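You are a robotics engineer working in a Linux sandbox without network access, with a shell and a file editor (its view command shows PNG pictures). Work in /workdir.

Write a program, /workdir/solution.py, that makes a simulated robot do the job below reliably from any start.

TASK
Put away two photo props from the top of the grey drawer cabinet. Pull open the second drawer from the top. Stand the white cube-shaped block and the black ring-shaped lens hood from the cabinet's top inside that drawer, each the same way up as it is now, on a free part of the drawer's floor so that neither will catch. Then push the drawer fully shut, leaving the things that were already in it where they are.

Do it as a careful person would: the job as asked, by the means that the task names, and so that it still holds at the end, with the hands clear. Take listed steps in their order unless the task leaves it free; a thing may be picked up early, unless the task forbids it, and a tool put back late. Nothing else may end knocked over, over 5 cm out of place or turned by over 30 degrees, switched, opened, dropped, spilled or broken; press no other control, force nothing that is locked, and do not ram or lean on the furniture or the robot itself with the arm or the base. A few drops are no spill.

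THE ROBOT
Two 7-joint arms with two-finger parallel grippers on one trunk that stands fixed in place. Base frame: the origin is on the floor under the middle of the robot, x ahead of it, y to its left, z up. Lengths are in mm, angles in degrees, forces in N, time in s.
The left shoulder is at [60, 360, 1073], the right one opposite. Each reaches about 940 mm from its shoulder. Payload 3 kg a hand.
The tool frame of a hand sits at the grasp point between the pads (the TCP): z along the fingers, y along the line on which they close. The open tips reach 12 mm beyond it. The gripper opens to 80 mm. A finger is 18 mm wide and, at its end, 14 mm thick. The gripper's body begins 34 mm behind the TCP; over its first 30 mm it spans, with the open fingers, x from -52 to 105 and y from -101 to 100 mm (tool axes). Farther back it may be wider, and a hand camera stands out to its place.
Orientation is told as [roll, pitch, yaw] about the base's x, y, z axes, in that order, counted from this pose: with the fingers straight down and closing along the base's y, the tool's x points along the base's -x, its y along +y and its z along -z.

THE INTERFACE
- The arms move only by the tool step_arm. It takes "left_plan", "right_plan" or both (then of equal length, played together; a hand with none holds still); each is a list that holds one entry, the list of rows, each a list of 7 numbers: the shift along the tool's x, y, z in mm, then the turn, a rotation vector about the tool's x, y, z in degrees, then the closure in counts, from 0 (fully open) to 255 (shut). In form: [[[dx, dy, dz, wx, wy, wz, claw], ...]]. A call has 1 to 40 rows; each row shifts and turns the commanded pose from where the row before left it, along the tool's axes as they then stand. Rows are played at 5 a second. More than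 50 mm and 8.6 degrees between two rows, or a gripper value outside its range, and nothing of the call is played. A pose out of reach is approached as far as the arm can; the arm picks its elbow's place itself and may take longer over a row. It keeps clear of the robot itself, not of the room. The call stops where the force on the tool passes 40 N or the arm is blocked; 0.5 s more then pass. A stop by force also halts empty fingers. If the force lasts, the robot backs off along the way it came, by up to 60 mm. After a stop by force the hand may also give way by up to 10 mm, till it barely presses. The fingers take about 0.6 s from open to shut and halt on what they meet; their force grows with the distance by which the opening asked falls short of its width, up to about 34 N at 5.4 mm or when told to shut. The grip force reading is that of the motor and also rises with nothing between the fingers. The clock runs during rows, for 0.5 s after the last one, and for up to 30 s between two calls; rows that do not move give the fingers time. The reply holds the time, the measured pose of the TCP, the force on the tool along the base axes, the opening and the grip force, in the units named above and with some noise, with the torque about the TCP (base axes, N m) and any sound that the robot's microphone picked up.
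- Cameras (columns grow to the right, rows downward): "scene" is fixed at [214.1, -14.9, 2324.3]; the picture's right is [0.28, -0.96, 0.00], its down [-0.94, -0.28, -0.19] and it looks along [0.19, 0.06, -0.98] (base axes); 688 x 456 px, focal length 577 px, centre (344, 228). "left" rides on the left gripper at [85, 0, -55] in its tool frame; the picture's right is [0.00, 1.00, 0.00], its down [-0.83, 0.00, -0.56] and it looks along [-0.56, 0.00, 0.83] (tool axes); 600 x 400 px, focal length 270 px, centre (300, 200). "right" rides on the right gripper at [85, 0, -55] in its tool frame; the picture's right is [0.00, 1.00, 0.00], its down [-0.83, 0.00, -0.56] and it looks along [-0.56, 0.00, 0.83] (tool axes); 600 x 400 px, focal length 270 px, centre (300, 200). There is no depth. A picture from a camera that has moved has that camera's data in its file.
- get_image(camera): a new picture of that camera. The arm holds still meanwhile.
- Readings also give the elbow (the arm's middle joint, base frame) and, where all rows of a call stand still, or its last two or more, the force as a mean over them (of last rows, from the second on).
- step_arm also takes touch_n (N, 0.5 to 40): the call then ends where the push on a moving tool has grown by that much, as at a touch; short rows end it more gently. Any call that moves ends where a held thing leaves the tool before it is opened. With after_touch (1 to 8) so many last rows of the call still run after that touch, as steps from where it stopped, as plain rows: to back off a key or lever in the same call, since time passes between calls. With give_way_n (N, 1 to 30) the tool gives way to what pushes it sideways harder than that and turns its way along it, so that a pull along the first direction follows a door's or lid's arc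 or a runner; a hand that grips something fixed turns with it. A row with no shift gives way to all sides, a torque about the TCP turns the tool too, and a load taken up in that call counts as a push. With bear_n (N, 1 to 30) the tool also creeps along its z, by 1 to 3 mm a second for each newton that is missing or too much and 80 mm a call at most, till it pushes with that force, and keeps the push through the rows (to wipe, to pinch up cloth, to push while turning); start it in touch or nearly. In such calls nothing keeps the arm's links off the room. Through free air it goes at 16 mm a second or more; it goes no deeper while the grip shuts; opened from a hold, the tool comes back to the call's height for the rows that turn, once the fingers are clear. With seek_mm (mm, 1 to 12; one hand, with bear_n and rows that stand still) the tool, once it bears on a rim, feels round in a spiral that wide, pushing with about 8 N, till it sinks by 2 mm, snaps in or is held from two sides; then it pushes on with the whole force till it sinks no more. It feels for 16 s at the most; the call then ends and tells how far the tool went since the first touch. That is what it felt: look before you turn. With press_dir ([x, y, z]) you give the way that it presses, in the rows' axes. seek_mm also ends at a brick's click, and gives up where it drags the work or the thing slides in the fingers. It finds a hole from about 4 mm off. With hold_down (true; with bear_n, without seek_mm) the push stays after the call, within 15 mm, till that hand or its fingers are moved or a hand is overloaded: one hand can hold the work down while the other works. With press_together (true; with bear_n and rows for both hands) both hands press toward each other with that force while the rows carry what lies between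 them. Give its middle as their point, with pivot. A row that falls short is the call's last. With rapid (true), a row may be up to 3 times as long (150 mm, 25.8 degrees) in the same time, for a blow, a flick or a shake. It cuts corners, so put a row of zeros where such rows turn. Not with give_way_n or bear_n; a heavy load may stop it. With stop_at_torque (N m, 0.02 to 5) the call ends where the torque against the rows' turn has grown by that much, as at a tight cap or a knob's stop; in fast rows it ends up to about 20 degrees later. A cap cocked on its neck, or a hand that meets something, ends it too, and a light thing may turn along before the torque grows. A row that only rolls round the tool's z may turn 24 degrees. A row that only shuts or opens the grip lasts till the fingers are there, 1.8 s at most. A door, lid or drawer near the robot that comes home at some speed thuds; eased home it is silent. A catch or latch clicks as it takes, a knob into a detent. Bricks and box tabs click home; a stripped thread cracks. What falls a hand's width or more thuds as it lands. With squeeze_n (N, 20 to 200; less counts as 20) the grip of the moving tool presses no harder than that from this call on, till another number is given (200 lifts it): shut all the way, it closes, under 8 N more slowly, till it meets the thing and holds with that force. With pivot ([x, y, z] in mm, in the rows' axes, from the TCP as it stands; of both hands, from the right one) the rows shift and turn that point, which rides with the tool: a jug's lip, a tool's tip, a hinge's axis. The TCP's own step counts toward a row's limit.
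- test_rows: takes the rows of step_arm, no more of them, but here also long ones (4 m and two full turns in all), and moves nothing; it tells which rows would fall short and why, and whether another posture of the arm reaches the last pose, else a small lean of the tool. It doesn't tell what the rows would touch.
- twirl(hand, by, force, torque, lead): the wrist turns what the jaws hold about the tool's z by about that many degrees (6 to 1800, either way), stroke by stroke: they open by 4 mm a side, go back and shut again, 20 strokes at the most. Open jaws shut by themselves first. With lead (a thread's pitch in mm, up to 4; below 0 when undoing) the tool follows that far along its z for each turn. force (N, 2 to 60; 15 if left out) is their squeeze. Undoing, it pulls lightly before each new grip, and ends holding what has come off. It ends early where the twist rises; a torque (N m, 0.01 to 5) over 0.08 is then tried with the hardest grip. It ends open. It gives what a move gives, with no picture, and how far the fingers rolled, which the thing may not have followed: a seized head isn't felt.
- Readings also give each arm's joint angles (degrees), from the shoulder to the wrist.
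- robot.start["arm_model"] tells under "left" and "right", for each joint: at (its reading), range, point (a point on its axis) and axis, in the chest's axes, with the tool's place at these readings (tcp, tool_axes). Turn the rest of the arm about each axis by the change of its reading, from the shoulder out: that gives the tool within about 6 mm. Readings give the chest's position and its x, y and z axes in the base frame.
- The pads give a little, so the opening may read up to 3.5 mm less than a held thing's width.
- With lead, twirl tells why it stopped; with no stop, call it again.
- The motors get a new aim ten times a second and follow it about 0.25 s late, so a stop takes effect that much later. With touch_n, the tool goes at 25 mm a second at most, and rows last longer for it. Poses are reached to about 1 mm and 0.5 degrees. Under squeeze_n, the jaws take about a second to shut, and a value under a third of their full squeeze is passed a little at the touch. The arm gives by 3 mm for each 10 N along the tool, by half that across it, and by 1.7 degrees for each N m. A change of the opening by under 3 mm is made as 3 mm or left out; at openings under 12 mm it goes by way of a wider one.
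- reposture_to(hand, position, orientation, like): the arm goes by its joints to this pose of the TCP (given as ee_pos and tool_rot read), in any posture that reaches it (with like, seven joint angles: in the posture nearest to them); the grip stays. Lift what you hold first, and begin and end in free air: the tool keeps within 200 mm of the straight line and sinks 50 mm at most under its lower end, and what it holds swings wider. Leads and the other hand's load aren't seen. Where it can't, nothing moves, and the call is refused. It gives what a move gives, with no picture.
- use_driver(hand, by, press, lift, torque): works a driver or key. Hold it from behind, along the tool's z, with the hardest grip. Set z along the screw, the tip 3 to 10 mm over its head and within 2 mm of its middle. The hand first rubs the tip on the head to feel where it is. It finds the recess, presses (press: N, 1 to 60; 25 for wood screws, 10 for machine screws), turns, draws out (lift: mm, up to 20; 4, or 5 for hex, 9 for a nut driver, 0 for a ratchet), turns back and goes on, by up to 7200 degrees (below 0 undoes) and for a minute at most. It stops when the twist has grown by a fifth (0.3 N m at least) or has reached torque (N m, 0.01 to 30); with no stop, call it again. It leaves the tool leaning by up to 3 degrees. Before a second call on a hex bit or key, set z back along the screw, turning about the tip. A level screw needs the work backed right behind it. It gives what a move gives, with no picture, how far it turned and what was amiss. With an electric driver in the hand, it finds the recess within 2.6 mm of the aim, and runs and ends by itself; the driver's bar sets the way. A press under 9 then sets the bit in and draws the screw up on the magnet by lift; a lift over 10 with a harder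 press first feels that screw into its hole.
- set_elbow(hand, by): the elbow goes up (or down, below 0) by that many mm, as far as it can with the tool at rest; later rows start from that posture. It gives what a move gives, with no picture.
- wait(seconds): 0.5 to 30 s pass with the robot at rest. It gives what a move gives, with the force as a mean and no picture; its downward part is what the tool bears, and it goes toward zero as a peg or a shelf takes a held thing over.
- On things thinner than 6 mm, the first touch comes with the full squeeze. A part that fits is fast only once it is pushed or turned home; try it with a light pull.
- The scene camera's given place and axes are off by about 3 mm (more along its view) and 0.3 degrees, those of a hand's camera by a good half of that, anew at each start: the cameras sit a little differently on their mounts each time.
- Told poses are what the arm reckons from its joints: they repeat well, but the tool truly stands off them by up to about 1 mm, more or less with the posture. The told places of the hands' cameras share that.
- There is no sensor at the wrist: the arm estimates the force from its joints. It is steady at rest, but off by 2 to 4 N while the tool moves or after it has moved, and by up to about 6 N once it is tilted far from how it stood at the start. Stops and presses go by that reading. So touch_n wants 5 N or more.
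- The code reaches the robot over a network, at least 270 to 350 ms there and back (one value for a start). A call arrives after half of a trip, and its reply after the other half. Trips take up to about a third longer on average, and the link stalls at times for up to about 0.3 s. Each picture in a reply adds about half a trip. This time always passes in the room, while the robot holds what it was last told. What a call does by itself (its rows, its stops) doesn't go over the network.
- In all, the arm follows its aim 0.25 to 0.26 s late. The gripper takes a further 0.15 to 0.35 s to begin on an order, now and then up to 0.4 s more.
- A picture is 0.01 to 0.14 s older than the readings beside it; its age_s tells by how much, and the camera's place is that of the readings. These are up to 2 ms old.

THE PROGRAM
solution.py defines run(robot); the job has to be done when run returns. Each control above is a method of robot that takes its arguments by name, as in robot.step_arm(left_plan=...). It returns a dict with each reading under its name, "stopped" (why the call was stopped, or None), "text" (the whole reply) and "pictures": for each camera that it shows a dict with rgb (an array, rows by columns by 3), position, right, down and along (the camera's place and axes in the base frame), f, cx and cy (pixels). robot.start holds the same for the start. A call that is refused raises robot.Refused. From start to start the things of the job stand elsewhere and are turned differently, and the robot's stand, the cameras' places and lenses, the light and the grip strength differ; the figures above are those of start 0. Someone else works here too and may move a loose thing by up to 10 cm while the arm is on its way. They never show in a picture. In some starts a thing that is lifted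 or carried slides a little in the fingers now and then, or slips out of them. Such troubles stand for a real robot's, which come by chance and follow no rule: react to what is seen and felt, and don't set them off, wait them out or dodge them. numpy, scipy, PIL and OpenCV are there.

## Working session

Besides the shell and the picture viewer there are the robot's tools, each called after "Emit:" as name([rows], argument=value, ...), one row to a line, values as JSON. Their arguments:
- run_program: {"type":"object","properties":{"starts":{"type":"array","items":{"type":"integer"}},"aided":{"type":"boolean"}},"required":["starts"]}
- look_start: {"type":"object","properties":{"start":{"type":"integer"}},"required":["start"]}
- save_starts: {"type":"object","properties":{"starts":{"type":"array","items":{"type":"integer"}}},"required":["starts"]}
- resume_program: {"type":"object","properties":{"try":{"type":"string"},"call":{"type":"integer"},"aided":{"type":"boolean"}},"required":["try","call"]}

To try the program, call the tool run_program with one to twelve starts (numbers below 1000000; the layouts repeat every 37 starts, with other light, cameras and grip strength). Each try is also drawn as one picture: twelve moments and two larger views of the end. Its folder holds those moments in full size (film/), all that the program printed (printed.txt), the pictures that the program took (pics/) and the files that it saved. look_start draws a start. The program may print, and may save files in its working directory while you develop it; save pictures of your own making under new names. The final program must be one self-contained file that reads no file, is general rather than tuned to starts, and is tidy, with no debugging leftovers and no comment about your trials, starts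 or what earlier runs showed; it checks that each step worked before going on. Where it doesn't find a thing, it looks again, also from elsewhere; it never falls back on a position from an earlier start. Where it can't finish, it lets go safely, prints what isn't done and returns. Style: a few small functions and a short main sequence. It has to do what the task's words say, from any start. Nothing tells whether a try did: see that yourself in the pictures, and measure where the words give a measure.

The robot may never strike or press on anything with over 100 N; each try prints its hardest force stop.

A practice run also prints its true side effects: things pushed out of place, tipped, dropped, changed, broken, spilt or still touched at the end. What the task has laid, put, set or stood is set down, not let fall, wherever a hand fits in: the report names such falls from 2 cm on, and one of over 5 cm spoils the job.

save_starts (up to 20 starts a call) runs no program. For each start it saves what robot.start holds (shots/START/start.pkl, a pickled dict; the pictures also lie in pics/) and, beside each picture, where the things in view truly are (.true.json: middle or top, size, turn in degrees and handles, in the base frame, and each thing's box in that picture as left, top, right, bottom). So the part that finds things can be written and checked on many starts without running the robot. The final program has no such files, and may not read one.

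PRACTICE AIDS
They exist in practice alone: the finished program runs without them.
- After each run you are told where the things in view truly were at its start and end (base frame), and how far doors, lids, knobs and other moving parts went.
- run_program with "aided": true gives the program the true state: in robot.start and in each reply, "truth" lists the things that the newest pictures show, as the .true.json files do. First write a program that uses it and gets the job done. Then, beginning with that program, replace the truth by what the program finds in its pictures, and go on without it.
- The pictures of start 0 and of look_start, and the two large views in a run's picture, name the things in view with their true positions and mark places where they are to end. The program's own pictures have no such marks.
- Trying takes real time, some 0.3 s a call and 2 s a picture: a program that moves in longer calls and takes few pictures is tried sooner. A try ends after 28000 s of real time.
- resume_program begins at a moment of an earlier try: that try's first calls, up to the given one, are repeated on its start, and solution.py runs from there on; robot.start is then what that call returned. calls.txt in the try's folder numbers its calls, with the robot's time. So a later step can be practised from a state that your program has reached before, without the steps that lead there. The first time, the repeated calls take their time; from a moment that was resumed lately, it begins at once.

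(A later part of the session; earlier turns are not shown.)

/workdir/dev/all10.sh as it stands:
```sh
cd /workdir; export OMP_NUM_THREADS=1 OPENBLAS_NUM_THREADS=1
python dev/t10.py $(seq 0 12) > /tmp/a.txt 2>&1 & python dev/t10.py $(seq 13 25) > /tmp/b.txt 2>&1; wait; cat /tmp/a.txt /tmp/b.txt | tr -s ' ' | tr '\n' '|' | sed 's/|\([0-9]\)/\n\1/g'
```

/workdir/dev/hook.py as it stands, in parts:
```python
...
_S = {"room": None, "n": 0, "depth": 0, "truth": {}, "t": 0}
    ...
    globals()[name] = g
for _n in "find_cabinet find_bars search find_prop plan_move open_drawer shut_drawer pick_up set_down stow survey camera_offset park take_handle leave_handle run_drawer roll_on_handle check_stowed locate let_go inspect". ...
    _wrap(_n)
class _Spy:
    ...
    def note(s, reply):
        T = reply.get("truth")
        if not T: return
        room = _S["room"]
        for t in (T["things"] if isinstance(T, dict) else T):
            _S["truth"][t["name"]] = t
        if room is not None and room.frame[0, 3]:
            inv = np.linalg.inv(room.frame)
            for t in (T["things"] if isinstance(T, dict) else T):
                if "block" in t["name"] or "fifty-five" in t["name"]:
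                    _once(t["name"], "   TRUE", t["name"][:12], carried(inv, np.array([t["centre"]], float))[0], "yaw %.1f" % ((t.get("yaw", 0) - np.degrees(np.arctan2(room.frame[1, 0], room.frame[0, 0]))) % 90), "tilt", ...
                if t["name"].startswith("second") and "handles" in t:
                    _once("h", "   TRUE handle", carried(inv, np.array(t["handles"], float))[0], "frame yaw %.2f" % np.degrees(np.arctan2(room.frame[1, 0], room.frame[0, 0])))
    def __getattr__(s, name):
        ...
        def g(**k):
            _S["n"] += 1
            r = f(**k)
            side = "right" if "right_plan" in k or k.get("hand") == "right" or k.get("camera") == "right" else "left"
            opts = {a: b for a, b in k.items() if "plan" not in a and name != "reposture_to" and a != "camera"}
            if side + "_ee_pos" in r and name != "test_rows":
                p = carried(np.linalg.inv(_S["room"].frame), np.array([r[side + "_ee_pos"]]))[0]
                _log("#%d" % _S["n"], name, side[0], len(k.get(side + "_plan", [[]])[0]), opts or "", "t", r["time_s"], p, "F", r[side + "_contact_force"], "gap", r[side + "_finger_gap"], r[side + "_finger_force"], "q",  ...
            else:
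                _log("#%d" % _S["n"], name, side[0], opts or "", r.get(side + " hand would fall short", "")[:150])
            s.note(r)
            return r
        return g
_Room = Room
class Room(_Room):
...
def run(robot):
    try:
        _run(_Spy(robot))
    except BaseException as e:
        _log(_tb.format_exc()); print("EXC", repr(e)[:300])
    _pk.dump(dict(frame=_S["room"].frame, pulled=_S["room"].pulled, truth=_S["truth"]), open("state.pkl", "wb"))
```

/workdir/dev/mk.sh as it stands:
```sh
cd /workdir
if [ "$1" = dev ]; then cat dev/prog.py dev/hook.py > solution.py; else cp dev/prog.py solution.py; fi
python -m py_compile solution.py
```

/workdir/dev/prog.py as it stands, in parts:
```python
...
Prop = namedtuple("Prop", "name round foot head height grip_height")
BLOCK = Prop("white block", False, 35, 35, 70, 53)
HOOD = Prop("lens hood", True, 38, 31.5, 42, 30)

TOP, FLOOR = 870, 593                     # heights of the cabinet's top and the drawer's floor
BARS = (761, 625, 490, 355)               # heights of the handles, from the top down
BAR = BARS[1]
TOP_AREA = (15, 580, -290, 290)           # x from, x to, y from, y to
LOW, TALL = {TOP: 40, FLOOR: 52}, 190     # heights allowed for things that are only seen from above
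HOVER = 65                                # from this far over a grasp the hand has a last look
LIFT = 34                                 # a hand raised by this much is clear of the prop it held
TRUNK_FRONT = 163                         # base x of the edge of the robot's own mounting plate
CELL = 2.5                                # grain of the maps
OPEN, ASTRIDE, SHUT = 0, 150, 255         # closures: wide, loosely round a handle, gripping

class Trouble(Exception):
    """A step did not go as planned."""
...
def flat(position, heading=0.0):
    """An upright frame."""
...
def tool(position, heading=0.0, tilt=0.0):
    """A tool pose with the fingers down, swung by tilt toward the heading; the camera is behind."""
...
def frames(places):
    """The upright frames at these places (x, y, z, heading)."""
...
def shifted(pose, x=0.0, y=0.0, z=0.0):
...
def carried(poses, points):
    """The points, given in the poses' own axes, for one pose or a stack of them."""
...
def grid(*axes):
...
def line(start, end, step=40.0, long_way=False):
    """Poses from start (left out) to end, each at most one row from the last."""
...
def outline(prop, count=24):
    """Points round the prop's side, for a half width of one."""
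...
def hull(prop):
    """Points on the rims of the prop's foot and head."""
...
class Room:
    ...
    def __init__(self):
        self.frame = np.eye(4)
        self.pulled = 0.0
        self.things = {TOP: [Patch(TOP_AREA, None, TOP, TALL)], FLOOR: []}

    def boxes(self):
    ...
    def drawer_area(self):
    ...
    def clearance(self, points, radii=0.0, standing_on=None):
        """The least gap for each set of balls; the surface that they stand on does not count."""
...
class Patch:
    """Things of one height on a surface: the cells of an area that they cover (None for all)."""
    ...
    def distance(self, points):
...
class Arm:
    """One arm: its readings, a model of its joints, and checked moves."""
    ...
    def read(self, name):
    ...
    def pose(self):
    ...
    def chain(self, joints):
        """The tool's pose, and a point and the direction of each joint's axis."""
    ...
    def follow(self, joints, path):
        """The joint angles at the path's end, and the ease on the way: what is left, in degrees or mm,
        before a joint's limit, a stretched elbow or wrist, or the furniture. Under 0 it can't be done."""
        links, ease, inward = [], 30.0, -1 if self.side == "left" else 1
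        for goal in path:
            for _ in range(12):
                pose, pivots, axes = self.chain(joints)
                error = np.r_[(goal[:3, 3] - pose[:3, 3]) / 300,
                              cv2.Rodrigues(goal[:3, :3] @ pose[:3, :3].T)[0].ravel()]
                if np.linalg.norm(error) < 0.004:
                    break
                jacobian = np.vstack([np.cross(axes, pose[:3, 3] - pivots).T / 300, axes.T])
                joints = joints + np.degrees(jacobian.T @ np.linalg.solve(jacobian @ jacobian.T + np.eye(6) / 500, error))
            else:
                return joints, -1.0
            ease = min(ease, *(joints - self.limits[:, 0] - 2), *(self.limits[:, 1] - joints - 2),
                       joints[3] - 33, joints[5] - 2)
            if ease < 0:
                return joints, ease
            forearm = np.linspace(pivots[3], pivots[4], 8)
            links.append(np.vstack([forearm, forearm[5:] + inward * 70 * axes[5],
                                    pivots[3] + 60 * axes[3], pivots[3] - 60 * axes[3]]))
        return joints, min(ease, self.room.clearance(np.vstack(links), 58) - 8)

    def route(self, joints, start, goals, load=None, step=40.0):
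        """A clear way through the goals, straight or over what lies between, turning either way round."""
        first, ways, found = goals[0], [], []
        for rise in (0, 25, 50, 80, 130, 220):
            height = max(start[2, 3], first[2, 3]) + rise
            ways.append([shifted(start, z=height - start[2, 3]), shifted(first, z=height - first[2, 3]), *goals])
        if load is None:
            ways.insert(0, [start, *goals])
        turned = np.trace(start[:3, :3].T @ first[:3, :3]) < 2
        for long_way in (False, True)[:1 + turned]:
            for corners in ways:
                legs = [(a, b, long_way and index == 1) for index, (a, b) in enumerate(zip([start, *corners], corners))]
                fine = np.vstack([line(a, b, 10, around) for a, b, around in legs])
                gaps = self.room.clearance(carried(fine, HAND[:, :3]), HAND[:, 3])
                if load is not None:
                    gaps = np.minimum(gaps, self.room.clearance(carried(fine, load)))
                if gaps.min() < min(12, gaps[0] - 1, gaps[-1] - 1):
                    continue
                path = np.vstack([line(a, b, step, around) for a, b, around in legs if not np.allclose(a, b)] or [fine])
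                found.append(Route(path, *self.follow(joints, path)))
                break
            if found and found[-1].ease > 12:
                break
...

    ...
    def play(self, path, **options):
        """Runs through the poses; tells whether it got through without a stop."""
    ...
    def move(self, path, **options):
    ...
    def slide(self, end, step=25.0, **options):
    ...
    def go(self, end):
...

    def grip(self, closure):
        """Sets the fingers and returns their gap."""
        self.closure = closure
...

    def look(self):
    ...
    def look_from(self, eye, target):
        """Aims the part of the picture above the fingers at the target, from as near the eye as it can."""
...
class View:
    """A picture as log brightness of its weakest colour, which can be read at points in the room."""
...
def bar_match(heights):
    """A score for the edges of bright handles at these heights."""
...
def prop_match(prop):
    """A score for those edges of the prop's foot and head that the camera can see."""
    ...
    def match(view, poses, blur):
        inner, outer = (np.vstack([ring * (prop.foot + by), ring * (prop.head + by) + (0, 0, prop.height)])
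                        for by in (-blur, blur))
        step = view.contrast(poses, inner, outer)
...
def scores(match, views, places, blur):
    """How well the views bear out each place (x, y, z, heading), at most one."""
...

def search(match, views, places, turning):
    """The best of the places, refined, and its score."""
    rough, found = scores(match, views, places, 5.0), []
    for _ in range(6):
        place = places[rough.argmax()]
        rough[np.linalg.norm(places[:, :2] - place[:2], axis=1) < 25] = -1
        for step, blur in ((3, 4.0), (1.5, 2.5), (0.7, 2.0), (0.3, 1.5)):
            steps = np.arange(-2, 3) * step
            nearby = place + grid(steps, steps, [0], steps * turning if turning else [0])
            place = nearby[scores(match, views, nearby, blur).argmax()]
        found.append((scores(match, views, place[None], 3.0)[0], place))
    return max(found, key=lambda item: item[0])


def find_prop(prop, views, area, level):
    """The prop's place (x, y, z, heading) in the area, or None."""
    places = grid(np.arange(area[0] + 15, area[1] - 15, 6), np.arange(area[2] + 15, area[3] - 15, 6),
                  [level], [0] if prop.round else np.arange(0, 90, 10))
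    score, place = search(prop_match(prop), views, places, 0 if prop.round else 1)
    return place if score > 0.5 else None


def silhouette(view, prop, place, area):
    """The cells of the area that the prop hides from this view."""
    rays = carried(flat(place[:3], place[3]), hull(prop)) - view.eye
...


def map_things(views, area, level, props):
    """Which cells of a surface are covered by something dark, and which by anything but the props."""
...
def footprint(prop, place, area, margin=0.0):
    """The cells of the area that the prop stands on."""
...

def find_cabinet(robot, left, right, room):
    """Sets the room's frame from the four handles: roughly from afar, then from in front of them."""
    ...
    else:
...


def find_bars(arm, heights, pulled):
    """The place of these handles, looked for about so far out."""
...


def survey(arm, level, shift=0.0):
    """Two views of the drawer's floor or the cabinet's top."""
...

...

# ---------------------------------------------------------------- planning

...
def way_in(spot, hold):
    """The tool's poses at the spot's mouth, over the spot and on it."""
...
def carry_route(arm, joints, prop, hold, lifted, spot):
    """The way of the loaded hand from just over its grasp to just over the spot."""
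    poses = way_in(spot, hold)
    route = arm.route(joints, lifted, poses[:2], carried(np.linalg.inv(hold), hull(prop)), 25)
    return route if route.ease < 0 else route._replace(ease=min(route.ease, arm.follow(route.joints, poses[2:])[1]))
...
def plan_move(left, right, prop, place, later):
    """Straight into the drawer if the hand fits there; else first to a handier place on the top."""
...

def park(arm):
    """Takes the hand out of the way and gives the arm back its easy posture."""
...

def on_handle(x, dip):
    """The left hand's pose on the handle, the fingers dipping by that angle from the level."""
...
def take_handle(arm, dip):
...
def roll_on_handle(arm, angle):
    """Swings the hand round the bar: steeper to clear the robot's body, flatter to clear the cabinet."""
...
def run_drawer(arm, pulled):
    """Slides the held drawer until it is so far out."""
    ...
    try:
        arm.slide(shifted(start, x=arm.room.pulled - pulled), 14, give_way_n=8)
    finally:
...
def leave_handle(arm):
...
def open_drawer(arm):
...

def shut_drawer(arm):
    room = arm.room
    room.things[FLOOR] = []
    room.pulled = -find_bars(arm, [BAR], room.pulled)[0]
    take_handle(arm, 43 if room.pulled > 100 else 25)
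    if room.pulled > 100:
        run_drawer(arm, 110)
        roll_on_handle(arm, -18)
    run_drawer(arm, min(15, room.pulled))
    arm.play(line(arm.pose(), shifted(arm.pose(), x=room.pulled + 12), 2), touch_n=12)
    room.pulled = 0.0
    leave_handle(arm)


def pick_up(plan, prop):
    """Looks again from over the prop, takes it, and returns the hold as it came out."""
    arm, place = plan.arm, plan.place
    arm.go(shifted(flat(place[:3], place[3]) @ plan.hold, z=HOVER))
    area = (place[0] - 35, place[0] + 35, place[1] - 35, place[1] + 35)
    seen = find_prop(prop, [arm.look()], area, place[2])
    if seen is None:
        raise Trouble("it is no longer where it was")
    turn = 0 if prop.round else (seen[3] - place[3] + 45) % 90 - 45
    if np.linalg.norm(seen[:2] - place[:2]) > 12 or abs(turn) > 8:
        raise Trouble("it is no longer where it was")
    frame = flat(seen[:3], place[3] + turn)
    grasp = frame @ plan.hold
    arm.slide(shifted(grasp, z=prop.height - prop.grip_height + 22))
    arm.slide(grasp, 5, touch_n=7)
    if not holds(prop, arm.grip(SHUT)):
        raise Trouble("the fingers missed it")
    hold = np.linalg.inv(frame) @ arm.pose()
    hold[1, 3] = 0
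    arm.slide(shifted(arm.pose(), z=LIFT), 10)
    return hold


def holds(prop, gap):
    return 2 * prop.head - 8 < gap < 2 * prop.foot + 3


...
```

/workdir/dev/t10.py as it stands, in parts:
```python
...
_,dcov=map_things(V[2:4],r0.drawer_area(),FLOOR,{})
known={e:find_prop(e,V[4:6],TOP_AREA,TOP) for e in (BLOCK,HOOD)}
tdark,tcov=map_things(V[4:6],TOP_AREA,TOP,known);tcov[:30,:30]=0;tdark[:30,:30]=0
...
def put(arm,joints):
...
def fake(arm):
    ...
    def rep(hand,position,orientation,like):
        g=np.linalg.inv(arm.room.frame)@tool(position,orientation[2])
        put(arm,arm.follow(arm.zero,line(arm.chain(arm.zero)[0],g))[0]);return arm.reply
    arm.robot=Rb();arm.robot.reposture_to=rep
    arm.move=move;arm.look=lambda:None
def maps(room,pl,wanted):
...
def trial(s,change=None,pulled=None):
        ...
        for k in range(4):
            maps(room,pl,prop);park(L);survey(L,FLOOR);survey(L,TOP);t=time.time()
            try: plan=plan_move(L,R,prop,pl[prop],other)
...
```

View /workdir/dev/o.png

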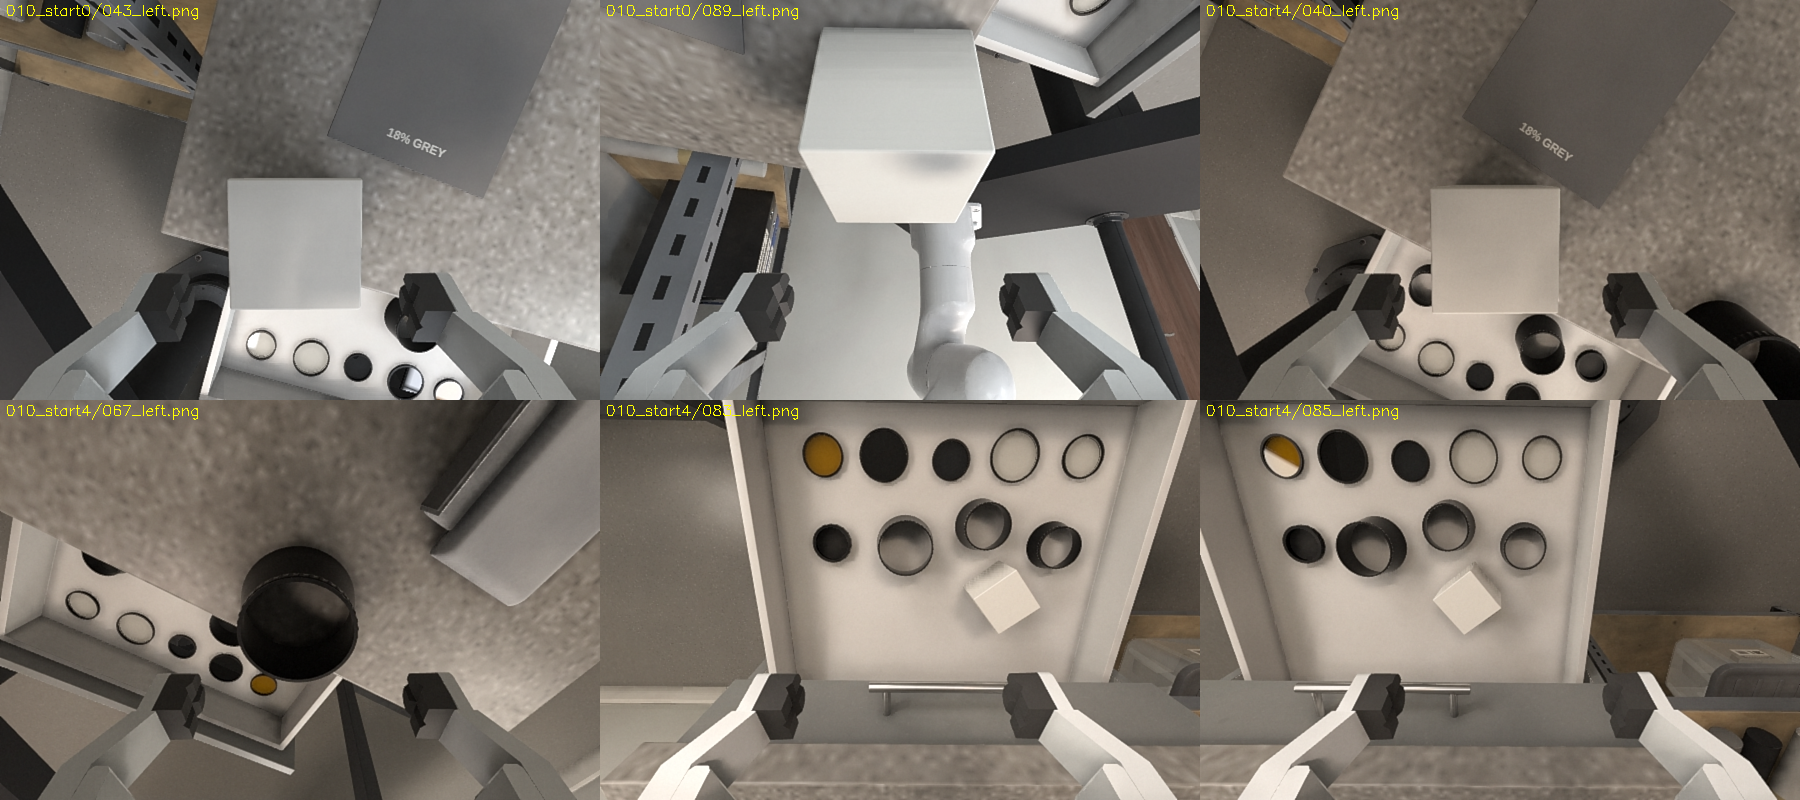

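```bash
cd /workdir; cp dev/prog.py dev/prog_v2.py; python - <<'E'
s=open('dev/prog.py').read()
def sub(a,b,new):
    global s
    i=s.index(a);j=s.index(b,i) if b else len(s);s=s[:i]+new+s[j:]
def rep(a,b):
    global s
    assert a in s,a
    s=s.replace(a,b)
sub('            forearm = np.linspace','    def route(','''            bend = pivots[4] + axes[4] * (axes[4] @ (pivots[3] - pivots[4]))
            forearm = np.linspace(0.5 * (bend + pivots[3]), pivots[4], 8)
            links.append(np.vstack([forearm, np.linspace(bend, pivots[4], 8)[1:], forearm[5:] - 65 * axes[5],
                                    pivots[2], pivots[3] + 55 * axes[3], pivots[3] - 55 * axes[3]]))
        return joints, min(ease, self.room.clearance(np.vstack(links), 62) - 5)

''')
rep('links, ease, inward = [], 30.0, -1 if self.side == "left" else 1','links, ease = [], 30.0')
rep('''OPEN, ASTRIDE''','''RESTS = {"left": ([380, 260, 1220], 45, [50, -45, -22, 133, -15, 89, 85]),       # base position, yaw and joint
         "right": ([480, -520, 1200], 0, [0, -21, -19, 121, -7, 80, -15])}      # angles of a resting arm
OPEN, ASTRIDE''')
rep('''    def grip(self, closure):''','''    def rest(self):
        """Swings the raised arm into its resting posture."""
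        position, yaw, joints = RESTS[self.side]
        self.reply = self.robot.reposture_to(hand=self.side, position=position, orientation=[0, 0, yaw], like=joints)
        if self.reply["stopped"]:
            raise Trouble(self.reply["stopped"])

    def park(self):
        """Takes the hand out of the way, along a checked route if there is one, else by way of straight up."""
        position, yaw, _ = RESTS[self.side]
        start = self.pose()
        route = self.route(self.joints(), start, [np.linalg.inv(self.room.frame) @ tool(position, yaw)])
        self.play(route.path if route.ease >= 0 else line(start, shifted(start, z=max(1120 - start[2, 3], 1))))
        self.rest()

    def grip(self, closure):''')
sub('def park(arm)','def on_handle','')
# matching
rep('''        inner, outer = (np.vstack([ring * (prop.foot + by), ring * (prop.head + by) + (0, 0, prop.height)])
                        for by in (-blur, blur))''','''        reach = blur * np.resize([0.4, 1.4, 0.9], ring.shape[1])[:, None]
        inner, outer = (np.vstack([ring * (prop.foot + by), ring * (prop.head + by) + (0, 0, prop.height)])
                        for by in (-reach, reach))''')
sub('def search(','def silhouette','''def search(match, views, places, turning):
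    """The score of the best of the places, and that place refined."""
    rough, found = scores(match, views, places, 5.0), []
    for _ in range(8):
        place = places[rough.argmax()]
        rough[np.linalg.norm((places - place) * (1, 1, 1, 1.6), axis=1) < 25] = -1
        for step, blur in ((3, 4.0), (2, 3.0), (1.2, 2.5), (0.7, 2.0), (0.3, 1.5)):
            steps = np.arange(-2, 3) * step
            nearby = place + grid(steps, steps, [0], steps * turning if turning else [0])
            place = nearby[scores(match, views, nearby, blur).argmax()]
        found.append((scores(match, views, place[None], 2.5)[0], place))
    return max(found, key=lambda item: item[0])


def find_prop(prop, views, area, level, taken=None):
    """The score and place (x, y, z, heading) of the prop's best likeness in the area, off what is taken."""
    places = grid(np.arange(area[0] + 15, area[1] - 15, 6), np.arange(area[2] + 15, area[3] - 15, 6),
                  [level], [0] if prop.round else np.arange(0, 90, 10))
    if taken:
        places = places[taken.distance(places[:, :3]) > 20]
    return search(prop_match(prop), views, places, 0 if prop.round else 1)


''')
sub('def find_cabinet','def find_bars','''def find_cabinet(left, right):
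    """Sets the room's frame from the four handles: roughly from afar, then from in front of them."""
    room = left.room
    right.rest()
    left.rest()
    points = grid(np.arange(-300, 300, 6), np.arange(-300, 300, 25), [0])
    places = np.vstack([np.c_[carried(flat((650, 100, 0), heading), points), np.full(len(points), heading)]
                        for heading in range(0, 91, 5)])
    scene = View(left.robot.get_image(camera="scene")["pictures"]["scene"], room.frame, False)
    for position, heading in (((400, 0, 1200), 45), ((350, 150, 1150), 10), ((500, -100, 1150), 70)):
        left.slide(tool(position, heading), 40)
        score, place = search(bar_match(BARS), [scene, left.look()], places, 0.6)
        if score > 0.2:
            room.frame = flat(place[:3], place[3])
            place = find_bars(left, BARS, 0.0)
            room.frame = room.frame @ flat(place[:3], place[3])
            return
    raise Trouble("the cabinet's handles were not found")


''')
sub('def survey','# ---------------------------------------------------------------- planning','''def survey(arm, aside):
    """Two views each of the drawer's floor and the cabinet's top."""
    arm.park()
    views = {FLOOR: [arm.look_from((-200, y + aside, 1020), (-150, y, FLOOR)) for y in (140, -60)],
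             TOP: [arm.look_from((-100, y + aside, 1320), (185, y, TOP)) for y in (30, 210)]}
    arm.park()
    return views


def find_props(room, views):
    """The places of the props that are seen standing on the top or, beside what was there before, in the drawer."""
    places = {}
    for prop in PROPS:
        found = [find_prop(prop, views[TOP], TOP_AREA, TOP)]
        if room.contents:
            found.append(find_prop(prop, views[FLOOR], room.drawer_area(), FLOOR, room.contents))
        score, place = max(found, key=lambda item: item[0])
        if score > LIKENESS:
            places[prop] = place
    return places


def note_things(room, views, places, wanted):
    """Maps both surfaces. The props get their own heights, and the wanted one is left out."""
    for level, area in ((TOP, TOP_AREA), (FLOOR, room.drawer_area())):
        here = {prop: place for prop, place in places.items() if place[2] == level}
        dark, covered = map_things(views[level], area, level, here)
        room.things[level] = [Patch(area, covered, level, LOW[level])]
        room.things[level] += [Patch(area, footprint(prop, place, area), level, prop.height)
                               for prop, place in here.items() if prop is not wanted]
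        if level == TOP:
            room.things[TOP].append(Patch(area, ndimage.binary_dilation(dark, iterations=4), TOP, TALL))
    room.contents = room.contents or room.things[FLOOR][0]


''')
rep('''        self.pulled = 0.0
''','''        self.pulled = 0.0
        self.contents = None
''')
rep('''TOP, FLOOR = 870''','''PROPS = (BLOCK, HOOD)
LIKENESS = 0.5                            # the least score at which a prop counts as seen

TOP, FLOOR = 870''')
rep('HOOD = Prop("lens hood", True, 38, 31.5, 42, 30)\n\n','HOOD = Prop("lens hood", True, 38, 31.5, 42, 30)\n')
rep('''    route = arm.route(joints, lifted, poses[:2], carried(np.linalg.inv(hold), hull(prop)), 25)''',
'''    load = carried(np.linalg.inv(hold), np.vstack([hull(prop), outline(prop) * prop.foot - (0, 0, SAG)]))
    route = arm.route(joints, lifted, poses[:2], load, 25)''')
rep('''LIFT = 34 ''','''SAG = 12                                  # how far a carried prop may have slid down in the fingers
LIFT = 34 ''')
rep("arm.slide(shifted(start, x=arm.room.pulled - pulled), 14, give_way_n=8)","arm.slide(shifted(start, x=arm.room.pulled - pulled), 14, give_way_n=8, touch_n=20)")
sub('def shut_drawer',None,'''def shut_drawer(arm):
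    room = arm.room
    room.things[FLOOR] = []
    for attempt in range(4):
        room.pulled = -find_bars(arm, [BAR], room.pulled)[0]
        if attempt and room.pulled < 5:
            return
        take_handle(arm, 43 if room.pulled > 100 else 25)
        if room.pulled > 100:
            run_drawer(arm, 110)
            roll_on_handle(arm, -18)
        run_drawer(arm, min(15, room.pulled))
        arm.play(line(arm.pose(), shifted(arm.pose(), x=room.pulled + 12), 2), touch_n=12)
        room.pulled = 0.0
        leave_handle(arm)
    raise Trouble("the drawer does not stay shut")


def look_again(arm, prop, place):
    """The prop's place as the hand sees it from close by, with the heading that is nearest to the given one."""
    area = (place[0] - 35, place[0] + 35, place[1] - 35, place[1] + 35)
    score, seen = find_prop(prop, [arm.look()], area, place[2])
    seen[3] = place[3] + (0 if prop.round else (seen[3] - place[3] + 45) % 90 - 45)
    if score < LIKENESS or np.linalg.norm(seen[:2] - place[:2]) > 14 or abs(seen[3] - place[3]) > 10:
        raise Trouble("it is no longer where it was seen")
    return seen


def holds(arm, prop):
    return 2 * prop.head - 8 < arm.read("finger_gap") < 2 * prop.foot + 3


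def pick_up(plan, prop):
    """Takes the prop and lifts it a little; returns the hold as it came out."""
    arm = plan.arm
    arm.go(shifted(flat(plan.place[:3], plan.place[3]) @ plan.hold, z=HOVER))
    place = look_again(arm, prop, plan.place)
    frame = flat(place[:3], place[3])
    arm.slide(shifted(frame @ plan.hold, z=HOVER - 10))
    arm.slide(frame @ plan.hold, 5, touch_n=7)
    arm.look()
    arm.grip(SHUT)
    if not holds(arm, prop):
        raise Trouble("the fingers missed it")
    hold = np.linalg.inv(frame) @ arm.pose()
    hold[1, 3] = 0
    arm.slide(shifted(arm.pose(), z=LIFT), 10)
    arm.look()
    return hold


def touch_down(arm, depth):
    """Lowers the hand by up to that much; tells whether it touched."""
    return not arm.play(line(arm.pose(), shifted(arm.pose(), z=-depth), 3), touch_n=7)


def set_down(arm, prop, hold, spot):
    """Carries the prop over the spot, lowers it till it touches, lets go and draws back."""
    path, _, ease = carry_route(arm, arm.joints(), prop, hold, arm.pose(), spot)
    if ease < 0:
        raise Trouble("there is no clear way to carry it")
    arm.move(path)
    arm.look()
    if not (holds(arm, prop) and touch_down(arm, LIFT + 10) and holds(arm, prop)):
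        raise Trouble("it did not come down in the fingers")
    arm.grip(OPEN)
    mouth, over, _ = way_in(spot, hold)
    arm.move(np.vstack([line(arm.pose(), over, 10), line(over, mouth, 15), line(mouth, shifted(mouth, z=40))]))


def let_go(arm, prop):
    """Ends a move that went wrong: sets down what is still held, and lifts the open hand away."""
    if arm.closure == SHUT and holds(arm, prop):
        touch_down(arm, 330)
    arm.grip(OPEN)
    arm.play(line(arm.pose(), shifted(arm.pose(), z=LIFT), 10), touch_n=10)


def is_stowed(room, prop, place):
    return place[2] == FLOOR and room.contents.distance(carried(frames(place[None]), hull(prop))).min() > 0


def stow_props(left, right):
    """Looks, moves the first prop that is not yet in the drawer, and so on till both are seen there."""
    room, asides = left.room, [0]
    for _ in range(12):
        views = survey(left, asides[-1])
        places = find_props(room, views)
        waiting = [prop for prop in PROPS if prop not in places or not is_stowed(room, prop, places[prop])]
        if not waiting:
            return
        prop = waiting[0]
        if prop not in places:
            if len(asides) > 2:
                raise Trouble(f"the {prop.name} is not to be seen standing anywhere")
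            asides.append(70 if len(asides) == 1 else -70)
            continue
        note_things(room, views, places, prop)
        plan = plan_move(left, right, prop, places[prop], waiting[1] if waiting[1:] else None)
        try:
            set_down(plan.arm, prop, pick_up(plan, prop), plan.spot)
        except Trouble as trouble:
            print(f"{prop.name}: {trouble}")
            let_go(plan.arm, prop)
        if plan.arm is right:
            right.park()
    raise Trouble("too many moves went wrong")


def run(robot):
    room = Room()
    left, right = Arm(robot, "left", room), Arm(robot, "right", room)
    find_cabinet(left, right)
    open_drawer(left)
    stow_props(left, right)
    shut_drawer(left)
    left.park()
''')
open('dev/prog.py','w').write(s)

h=open('dev/hook.py').read()
h=h.replace("set_down stow survey","set_down stow_props find_props look_again survey").replace("camera_offset ","")
h=h.replace('''            s.note(r)
            return r''','''            s.note(r)
            if name == "get_image":
                _S.setdefault("pics", []).append(dict(n=_S["n"], camera=k["camera"], frame=_S["room"].frame.copy(), pulled=_S["room"].pulled, truth=r.get("truth"), all=dict(_S["truth"]), by=[f.name for f in _tb.extract_stack()[-8:-1]]))
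            return r''')
h=h.replace('truth=_S["truth"]), open','truth=_S["truth"], pics=_S.get("pics"), offsets=_S.get("off")), open')
h=h.replace('_Room = Room','''_co = camera_offset
def camera_offset(*a):
    r = _co(*a); _S.setdefault("off", {})[_S["n"]] = r; return r
_Room = Room''')
h=h.replace('"fifty-five" in t["name"]','"fifty-five millimetre lens" in t["name"]')
open('dev/hook.py','w').write(h)
t=open('dev/t10.py').read()
t=t.replace("put(arm,arm.follow(arm.zero,line(arm.chain(arm.zero)[0],g))[0]);return arm.reply","like=np.array(like,float);put(arm,arm.follow(like,line(arm.chain(like)[0],g))[0]);arm.reply['stopped']=None;return arm.reply")
t=t.replace("arm.move=move;","arm.move=move;arm.play=lambda path,**k:put(arm,arm.follow(arm.joints(),path)[0]);")
t=t.replace("    park(R)\n    room","    R.rest();L.rest()\n    room").replace("park(R)","R.park()").replace("park(L);survey(L,FLOOR);survey(L,TOP)","survey(L,0)")
open('dev/t10.py','w').write(t)
E
sh dev/all10.sh | sed 's/cpu [0-9.]*|//g'
```

```text
Traceback (most recent call last):| File "/workdir/dev/t10.py", line 13, in <module>| tdark,tcov=map_things(V[4:6],TOP_AREA,TOP,known);tcov[:30,:30]=0;tdark[:30,:30]=0| ~~~~~~~~~~^^^^^^^^^^^^^^^^^^^^^^^^^^^| File "/workdir/dev/prog.py", line 484, in map_things| shaded = np.any([0 * behind] + [silhouette(view, *each, area) for each in props.items()], 0)| ~~~~~~~~~~^^^^^^^^^^^^^^^^^^^| File "/workdir/dev/prog.py", line 471, in silhouette| rays = carried(flat(place[:3], place[3]), hull(prop)) - view.eye| ~~~~~^^^|IndexError: tuple index out of range|Traceback (most recent call last):| File "/workdir/dev/t10.py", line 13, in <module>| tdark,tcov=map_things(V[4:6],TOP_AREA,TOP,known);tcov[:30,:30]=0;tdark[:30,:30]=0| ~~~~~~~~~~^^^^^^^^^^^^^^^^^^^^^^^^^^^| File "/workdir/dev/prog.py",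 line 484, in map_things| shaded = np.any([0 * behind] + [silhouette(view, *each, area) for each in props.items()], 0)| ~~~~~~~~~~^^^^^^^^^^^^^^^^^^^| File "/workdir/dev/prog.py", line 471, in silhouette| rays = carried(flat(place[:3], place[3]), hull(prop)) - view.eye| ~~~~~^^^|IndexError: tuple index out of range|
```

```bash
cd /workdir; sed -i 's/known={e:find_prop(e,V\[4:6\],TOP_AREA,TOP) for/known={e:find_prop(e,V[4:6],TOP_AREA,TOP)[1] for/' dev/t10.py; sh dev/all10.sh | sed 's/cpu [0-9.]*|//g'
```

```text
0 [641.0, 76.0] 370| white l m 129 tilt 10 [ 43.8 198. 286. ] [-55. 82. 593. 20.] gaps 40 35 11 ease 20 J3 -32| lens l m 119 tilt -20 [361.3 17.7 165. ] [-151. 42. 593. -100.] gaps 17 24 6 ease 30 J3 -35
1 [641.0, 146.0] 370| white l m 137 tilt 20 [ 58. -176.8 286. ] [-49. 72. 593. 20.] gaps 19 39 18 ease 22 J3 -46| lens l m 84 tilt -30 [432.7 7.1 150. ] [-145. 52. 593. -180.] gaps 17 24 5 ease 8 J3 -37
2 [641.0, 146.0] 370| white l m 131 tilt 20 [119.5 -12. 323. ] [-49. 72. 593. 20.] gaps 40 39 18 ease 17 J3 -39| lens l m 136 tilt -10 [283.5 -9.2 195. ] [-151. 52. 593. -20.] gaps 17 27 10 ease 26 J3 -42
3 [747.0, 111.0] 370| white l m 123 tilt 30 [ 42.4 -127.3 255. ] [-37. 42. 593. -20.] gaps 35 27 18 ease 13 J3 -48| lens l m 128 tilt -20 [196.6 -15.6 135. ] [-151. 52. 593. -40.] gaps 17 28 11 ease 23 J3 -39
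4 [677.0, 111.0] 370| white l m 138 tilt 10 [ 49.5 130.1 298. ] [-55. 82. 593. 20.] gaps 40 35 11 ease 30 J3 -48| lens l m 144 tilt 0 [ 47.4 -75.7 270. ] [-151. 52. 593. -20.] gaps 17 27 11 ease 27 J3 -32
5 [677.0, 40.0] 370| white l m 137 tilt 20 [ 43.1 38.9 329. ] [-43. 52. 593. 0.] gaps 40 37 14 ease 20 J3 -30| lens l m 129 tilt -20 [347.9 50.9 165. ] [-145. 52. 593. -180.] gaps 17 30 11 ease 21 J3 -28
6 [641.0, 146.0] 370| white l m 121 tilt 20 [ 52.3 121.6 353. ] [-49. 72. 593. 20.] gaps 40 39 18 ease 7 J3 -26| lens l m 78 tilt -30 [420. -17. 135.] [-145. 52. 593. -180.] gaps 17 24 5 ease 8 J3 -37
7 [677.0, 182.0] 370| white l m 136 tilt 20 [280. -31.1 278. ] [-49. 72. 593. 20.] gaps 40 39 18 ease 21 J3 -53| lens l m 139 tilt 0 [340.8 137.2 330. ] [-151. 42. 593. -20.] gaps 17 24 12 ease 21 J3 -33
8 [677.0, 111.0] 370| white l m 131 tilt 10 [ 48.8 72.8 332. ] [-55. 82. 593. 20.] gaps 40 35 11 ease 20 J3 -31| lens l m 90 tilt -30 [411.5 52.3 165. ] [-145. 52. 593. -180.] gaps 17 21 5 ease 14 J3 -34
9 [641.0, 146.0] 370| white l m 141 tilt 20 [166.9 -24. 283. ] [-49. 72. 593. 20.] gaps 40 39 18 ease 26 J3 -54| lens l m 125 tilt 10 [357.1 46. 300. ] [-151. 52. 593. 0.] gaps 17 26 7 ease 21 J3 -40
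10 [677.0, 111.0] 370| white l m 143 tilt 20 [ 43.8 -132.9 281. ] [-49. 72. 593. 20.] gaps 36 39 18 ease 30 J3 -48| lens l m 138 tilt 0 [360.6 137.2 345. ] [-151. 42. 593. -20.] gaps 17 24 12 ease 19 J3 -30
11 [641.0, 76.0] 370| white l m 128 tilt 0 [ 50.9 113.1 258. ] [-73. 52. 593. 0.] gaps 40 30 15 ease 30 J3 -48| lens l m 122 tilt 10 [292.7 -8.5 285. ] [-163. 42. 593. 0.] gaps 17 13 13 ease 27 J3 -42
12 [677.0, 111.0] 370| white l m 138 tilt 20 [ 58.7 -10.6 320. ] [-49. 72. 593. 20.] gaps 40 39 18 ease 23 J3 -39| lens l m 57 tilt -46 [451.1 46.7 165. ] [305. 105. 870. 195.] gaps 5 110 18 ease 11 J3 -40| lens l m 145 tilt 0 [305. 105. 285.] [-151. 42. 593. -20.] gaps 17 24 12 ease 30 J3 -36
13 [641.0, 146.0] 370| white l m 30 tilt 38 [ 134.4 -264.5 286. ] [255. 30. 870. 286.] gaps 10 48 27 ease 13 J3 -13| white l m 138 tilt 10 [255. 30. 286.] [-55. 82. 593. 20.] gaps 28 35 11 ease 27 J3 -47| lens l m 142 tilt 0 [142.8 -12.7 285. ] [-151. 52. 593. -20.] gaps 17 27 11 ease 23 J3 -32
14 [641.0, 76.0] 370| white l m 134 tilt 30 [ 62.2 -230.5 278. ] [-43. 82. 593. 20.] gaps 25 33 17 ease 21 J3 -53| lens l m 116 tilt -30 [403.8 -3.5 150. ] [-139. 52. 593. -180.] gaps 17 27 9 ease 17 J3 -33
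15 [641.0, 76.0] 370| white l m 127 tilt 20 [ 46. 195.9 249. ] [-49. 72. 593. 20.] gaps 40 39 18 ease 16 J3 -38| lens l m 140 tilt 0 [368.4 130.8 0. ] [-151. 42. 593. -20.] gaps 17 24 12 ease 23 J3 -25
16 [712.0, 76.0] 370| white l m 135 tilt 20 [ 60.8 152.7 4. ] [-43. 52. 593. 0.] gaps 40 37 14 ease 14 J3 -23| lens l m 134 tilt -10 [207.9 -7.1 135. ] [-151. 52. 593. -180.] gaps 17 26 13 ease 14 J3 -28
17 [677.0, 182.0] 370| white l m 139 tilt 20 [ 75.7 -4.9 280. ] [-49. 72. 593. 20.] gaps 40 39 18 ease 25 J3 -54| lens l m 142 tilt 0 [338. 147.1 330. ] [-145. 52. 593. 40.] gaps 17 25 11 ease 26 J3 -43
18 [677.0, 111.0] 370| white l m 139 tilt 30 [ 59.4 -189.5 292. ] [-43. 82. 593. 20.] gaps 22 33 17 ease 24 J3 -51| lens l m 133 tilt 10 [204.4 -41.7 285. ] [-151. 42. 593. 160.] gaps 17 24 9 ease 27 J3 -9
19 [712.0, 147.0] 370| white l m 141 tilt 20 [ 87. -9.2 286. ] [-43. 52. 593. 0.] gaps 40 37 14 ease 23 J3 -47| lens l m 104 tilt -30 [286.4 -27.6 135. ] [-139. 52. 593. -180.] gaps 17 22 9 ease 12 J3 -34
20 [606.0, 111.0] 350| white l m 124 tilt 20 [ 65.1 -21.2 285. ] [-41. 82. 593. 20.] gaps 40 31 11 ease 23 J3 -52| lens l m 137 tilt 0 [292. 3.5 285. ] [-137. 52. 593. -20.] gaps 17 22 11 ease 24 J3 -33
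21 [606.0, 111.0] 350| white l m 117 tilt 30 [ 68.6 -164.8 272. ] [-29. 52. 593. 0.] gaps 7 29 14 ease 16 J3 -52| lens l m 97 tilt -30 [436.3 -26.2 150. ] [-125. 52. 593. -180.] gaps 17 25 5 ease 10 J3 -36
22 [677.0, 182.0] 370| white l m 139 tilt 20 [ 40.3 -58.7 273. ] [-49. 72. 593. 20.] gaps 40 39 18 ease 25 J3 -54| lens l m 87 tilt -30 [359.9 -6.4 150. ] [-145. 52. 593. -180.] gaps 17 24 5 ease 5 J3 -37
23 [641.0, 76.0] 370| white l m 136 tilt 10 [ 43.8 77.8 301. ] [-55. 82. 593. 20.] gaps 40 35 11 ease 25 J3 -40| lens l m 144 tilt 0 [205.1 -11.3 270. ] [-151. 52. 593. -20.] gaps 17 27 11 ease 28 J3 -35
24 [677.0, 111.0] 370| white l m 129 tilt 0 [ 63.6 144.2 273. ] [-73. 52. 593. 0.] gaps 40 30 15 ease 30 J3 -44| lens l m 122 tilt 10 [206.5 -8.5 285. ] [-163. 42. 593. 0.] gaps 17 13 13 ease 27 J3 -41
25 [606.0, 182.0] 350| white l m 84 tilt 30 [ 182.4 -253.1 334. ] [-35. 82. 593. 20.] gaps 5 25 14 ease 1 J3 -40| lens l m 115 tilt -20 [426.4 19.1 165. ] [-131. 42. 593. -100.] gaps 17 24 6 ease 20 J3 -38|
```

```bash
cd /workdir; sh dev/mk.sh dev
```

```text
(no output)
```

Emit:
run_program(starts=[0,20,25,12], aided=true)

```text
start 0: the program ran to its end; ended at 125 s after 61 calls; force stops 0; side effects: none; picture: runs/011_start0/film.png
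truly, at the start (base frame, mm): second gear cabinet drawer middle [805.0, 240.0, 609.0], slid to 0.0 (shut 0.0, open 445.0); square display block middle [532.0, 247.0, 905.0], turned -119.0 degrees; fifty-five millimetre lens hood middle [884.0, 344.0, 891.0], turned 177.0 degrees; grey card middle [697.0, 301.0, 871.0], turned -51.0 degrees; pen middle [811.0, 529.0, 945.0], turned 46.0 degrees; pencil middle [840.0, 517.0, 959.0], turned 105.0 degrees; pen middle [804.0, 554.0, 945.0], turned -16.0 degrees; pencil middle [823.0, 579.0, 959.0], turned -74.0 degrees; pen middle [859.0, 540.0, 945.0], turned 163.0 degrees; boxed flash middle [449.0, 704.0, 1177.0], turned -42.0 degrees; marker pen middle [845.0, 558.0, 941.0], turned -28.0 degrees
truly, at the end (base frame, mm): second gear cabinet drawer middle [544.0, -21.0, 609.0], slid to 369.2 (shut 0.0, open 445.0); square display block middle [556.0, 60.0, 628.0], turned -46.0 degrees; second gear cabinet drawer inside top [590.0, 24.0, 593.0], turned -45.0 degrees; fifty-five millimetre lens hood middle [884.0, 344.0, 891.0], turned 177.0 degrees
truly, parts that move: second gear cabinet drawer slides from 0 (shut) to 445 (open) mm: 0 at the start, 0 to 369.2 on the way, 369.2 at the end; top gear cabinet drawer slides from 0 (shut) to 445 (open) mm: 0 at the start, 0 to 0 on the way, 0 at the end; third gear cabinet drawer slides from 0 (shut) to 445 (open) mm: 0 at the start, 0 to 0 on the way, 0 at the end; bottom gear cabinet drawer slides from 0 (shut) to 445 (open) mm: 0 at the start, 0 to 0 on the way, 0 at the end
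EXC Trouble('it is out of reach')

start 20: the program ran to its end; ended at 124 s after 58 calls; force stops 0; side effects: none; picture: runs/011_start20/film.png
truly, at the start (base frame, mm): second gear cabinet drawer middle [770.0, 275.0, 609.0], slid to 0.0 (shut 0.0, open 445.0); square display block middle [667.0, 142.0, 905.0], turned -30.0 degrees; fifty-five millimetre lens hood middle [810.0, 320.0, 891.0], turned -46.0 degrees; grey card middle [661.0, 336.0, 871.0], turned -51.0 degrees
truly, at the end (base frame, mm): second gear cabinet drawer middle [524.0, 29.0, 609.0], slid to 347.9 (shut 0.0, open 445.0); square display block middle [529.0, 131.0, 628.0], turned 64.0 degrees; second gear cabinet drawer inside top [569.0, 74.0, 593.0], turned -45.0 degrees; fifty-five millimetre lens hood middle [810.0, 320.0, 891.0], turned -46.0 degrees
truly, parts that move: second gear cabinet drawer slides from 0 (shut) to 445 (open) mm: 0 at the start, 0 to 347.9 on the way, 347.9 at the end; top gear cabinet drawer slides from 0 (shut) to 445 (open) mm: 0 at the start, 0 to 0 on the way, 0 at the end; third gear cabinet drawer slides from 0 (shut) to 445 (open) mm: 0 at the start, 0 to 0 on the way, 0 at the end; bottom gear cabinet drawer slides from 0 (shut) to 445 (open) mm: 0 at the start, 0 to 0 on the way, 0 at the end
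EXC Trouble('it is out of reach')

start 25: the program ran to its end; ended at 80 s after 37 calls; force stops 0; side effects: none; picture: runs/011_start25/film.png
truly, at the start (base frame, mm): second gear cabinet drawer middle [770.0, 346.0, 609.0], slid to 0.0 (shut 0.0, open 445.0); square display block middle [914.0, 132.0, 905.0], turned -71.0 degrees; fifty-five millimetre lens hood middle [894.0, 497.0, 891.0], turned -87.0 degrees; grey card middle [661.0, 407.0, 871.0], turned -51.0 degrees; pen middle [775.0, 635.0, 945.0], turned 46.0 degrees; pencil middle [804.0, 623.0, 959.0], turned 105.0 degrees; pen middle [768.0, 661.0, 945.0], turned -16.0 degrees; pencil middle [788.0, 685.0, 959.0], turned -74.0 degrees; pen middle [823.0, 646.0, 945.0], turned 163.0 degrees; marker pen middle [809.0, 664.0, 941.0], turned -28.0 degrees; pen pot middle [796.0, 654.0, 919.0], turned -135.0 degrees; short spare divider middle [836.0, 204.0, 887.0], turned 52.0 degrees; top gear cabinet drawer middle [770.0, 346.0, 744.0], slid to 0.0 (shut 0.0, open 445.0)
truly, at the end (base frame, mm): second gear cabinet drawer middle [523.0, 99.0, 609.0], slid to 349.3 (shut 0.0, open 445.0); square display block middle [914.0, 132.0, 905.0], turned -71.0 degrees; second gear cabinet drawer inside top [568.0, 144.0, 593.0], turned -45.0 degrees; fifty-five millimetre lens hood middle [894.0, 497.0, 891.0], turned -87.0 degrees
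truly, parts that move: second gear cabinet drawer slides from 0 (shut) to 445 (open) mm: 0 at the start, 0 to 349.3 on the way, 349.3 at the end; top gear cabinet drawer slides from 0 (shut) to 445 (open) mm: 0 at the start, 0 to 0 on the way, 0 at the end; third gear cabinet drawer slides from 0 (shut) to 445 (open) mm: 0 at the start, 0 to 0 on the way, 0 at the end; bottom gear cabinet drawer slides from 0 (shut) to 445 (open) mm: 0 at the start, 0 to 0 on the way, 0 at the end
EXC Trouble('it is out of reach')

start 12: the program ran to its end; ended at 210 s after 90 calls; force stops 0; side effects: none; picture: runs/011_start12/film.png
truly, at the start (base frame, mm): second gear cabinet drawer middle [841.0, 275.0, 609.0], slid to 0.0 (shut 0.0, open 445.0); square display block middle [726.0, 145.0, 905.0], turned -85.0 degrees; fifty-five millimetre lens hood middle [963.0, 463.0, 891.0], turned 55.0 degrees; boxed flash middle [484.0, 739.0, 1177.0], turned -42.0 degrees; grey card middle [732.0, 336.0, 871.0], turned -51.0 degrees
truly, at the end (base frame, mm): second gear cabinet drawer middle [558.0, -7.0, 609.0], slid to 399.6 (shut 0.0, open 445.0); square display block middle [568.0, 115.0, 628.0], turned 65.0 degrees; second gear cabinet drawer inside top [603.0, 38.0, 593.0], turned -45.0 degrees; fifty-five millimetre lens hood middle [963.0, 463.0, 891.0], turned 55.0 degrees
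truly, parts that move: second gear cabinet drawer slides from 0 (shut) to 445 (open) mm: 0 at the start, 0 to 399.6 on the way, 399.6 at the end; top gear cabinet drawer slides from 0 (shut) to 445 (open) mm: 0 at the start, 0 to 0 on the way, 0 at the end; third gear cabinet drawer slides from 0 (shut) to 445 (open) mm: 0 at the start, 0 to 0 on the way, 0 at the end; bottom gear cabinet drawer slides from 0 (shut) to 445 (open) mm: 0 at the start, 0 to 0 on the way, 0 at the end
white block: it is no longer where it was seen
white block: it is no longer where it was seen
EXC Trouble('it is out of reach')
```

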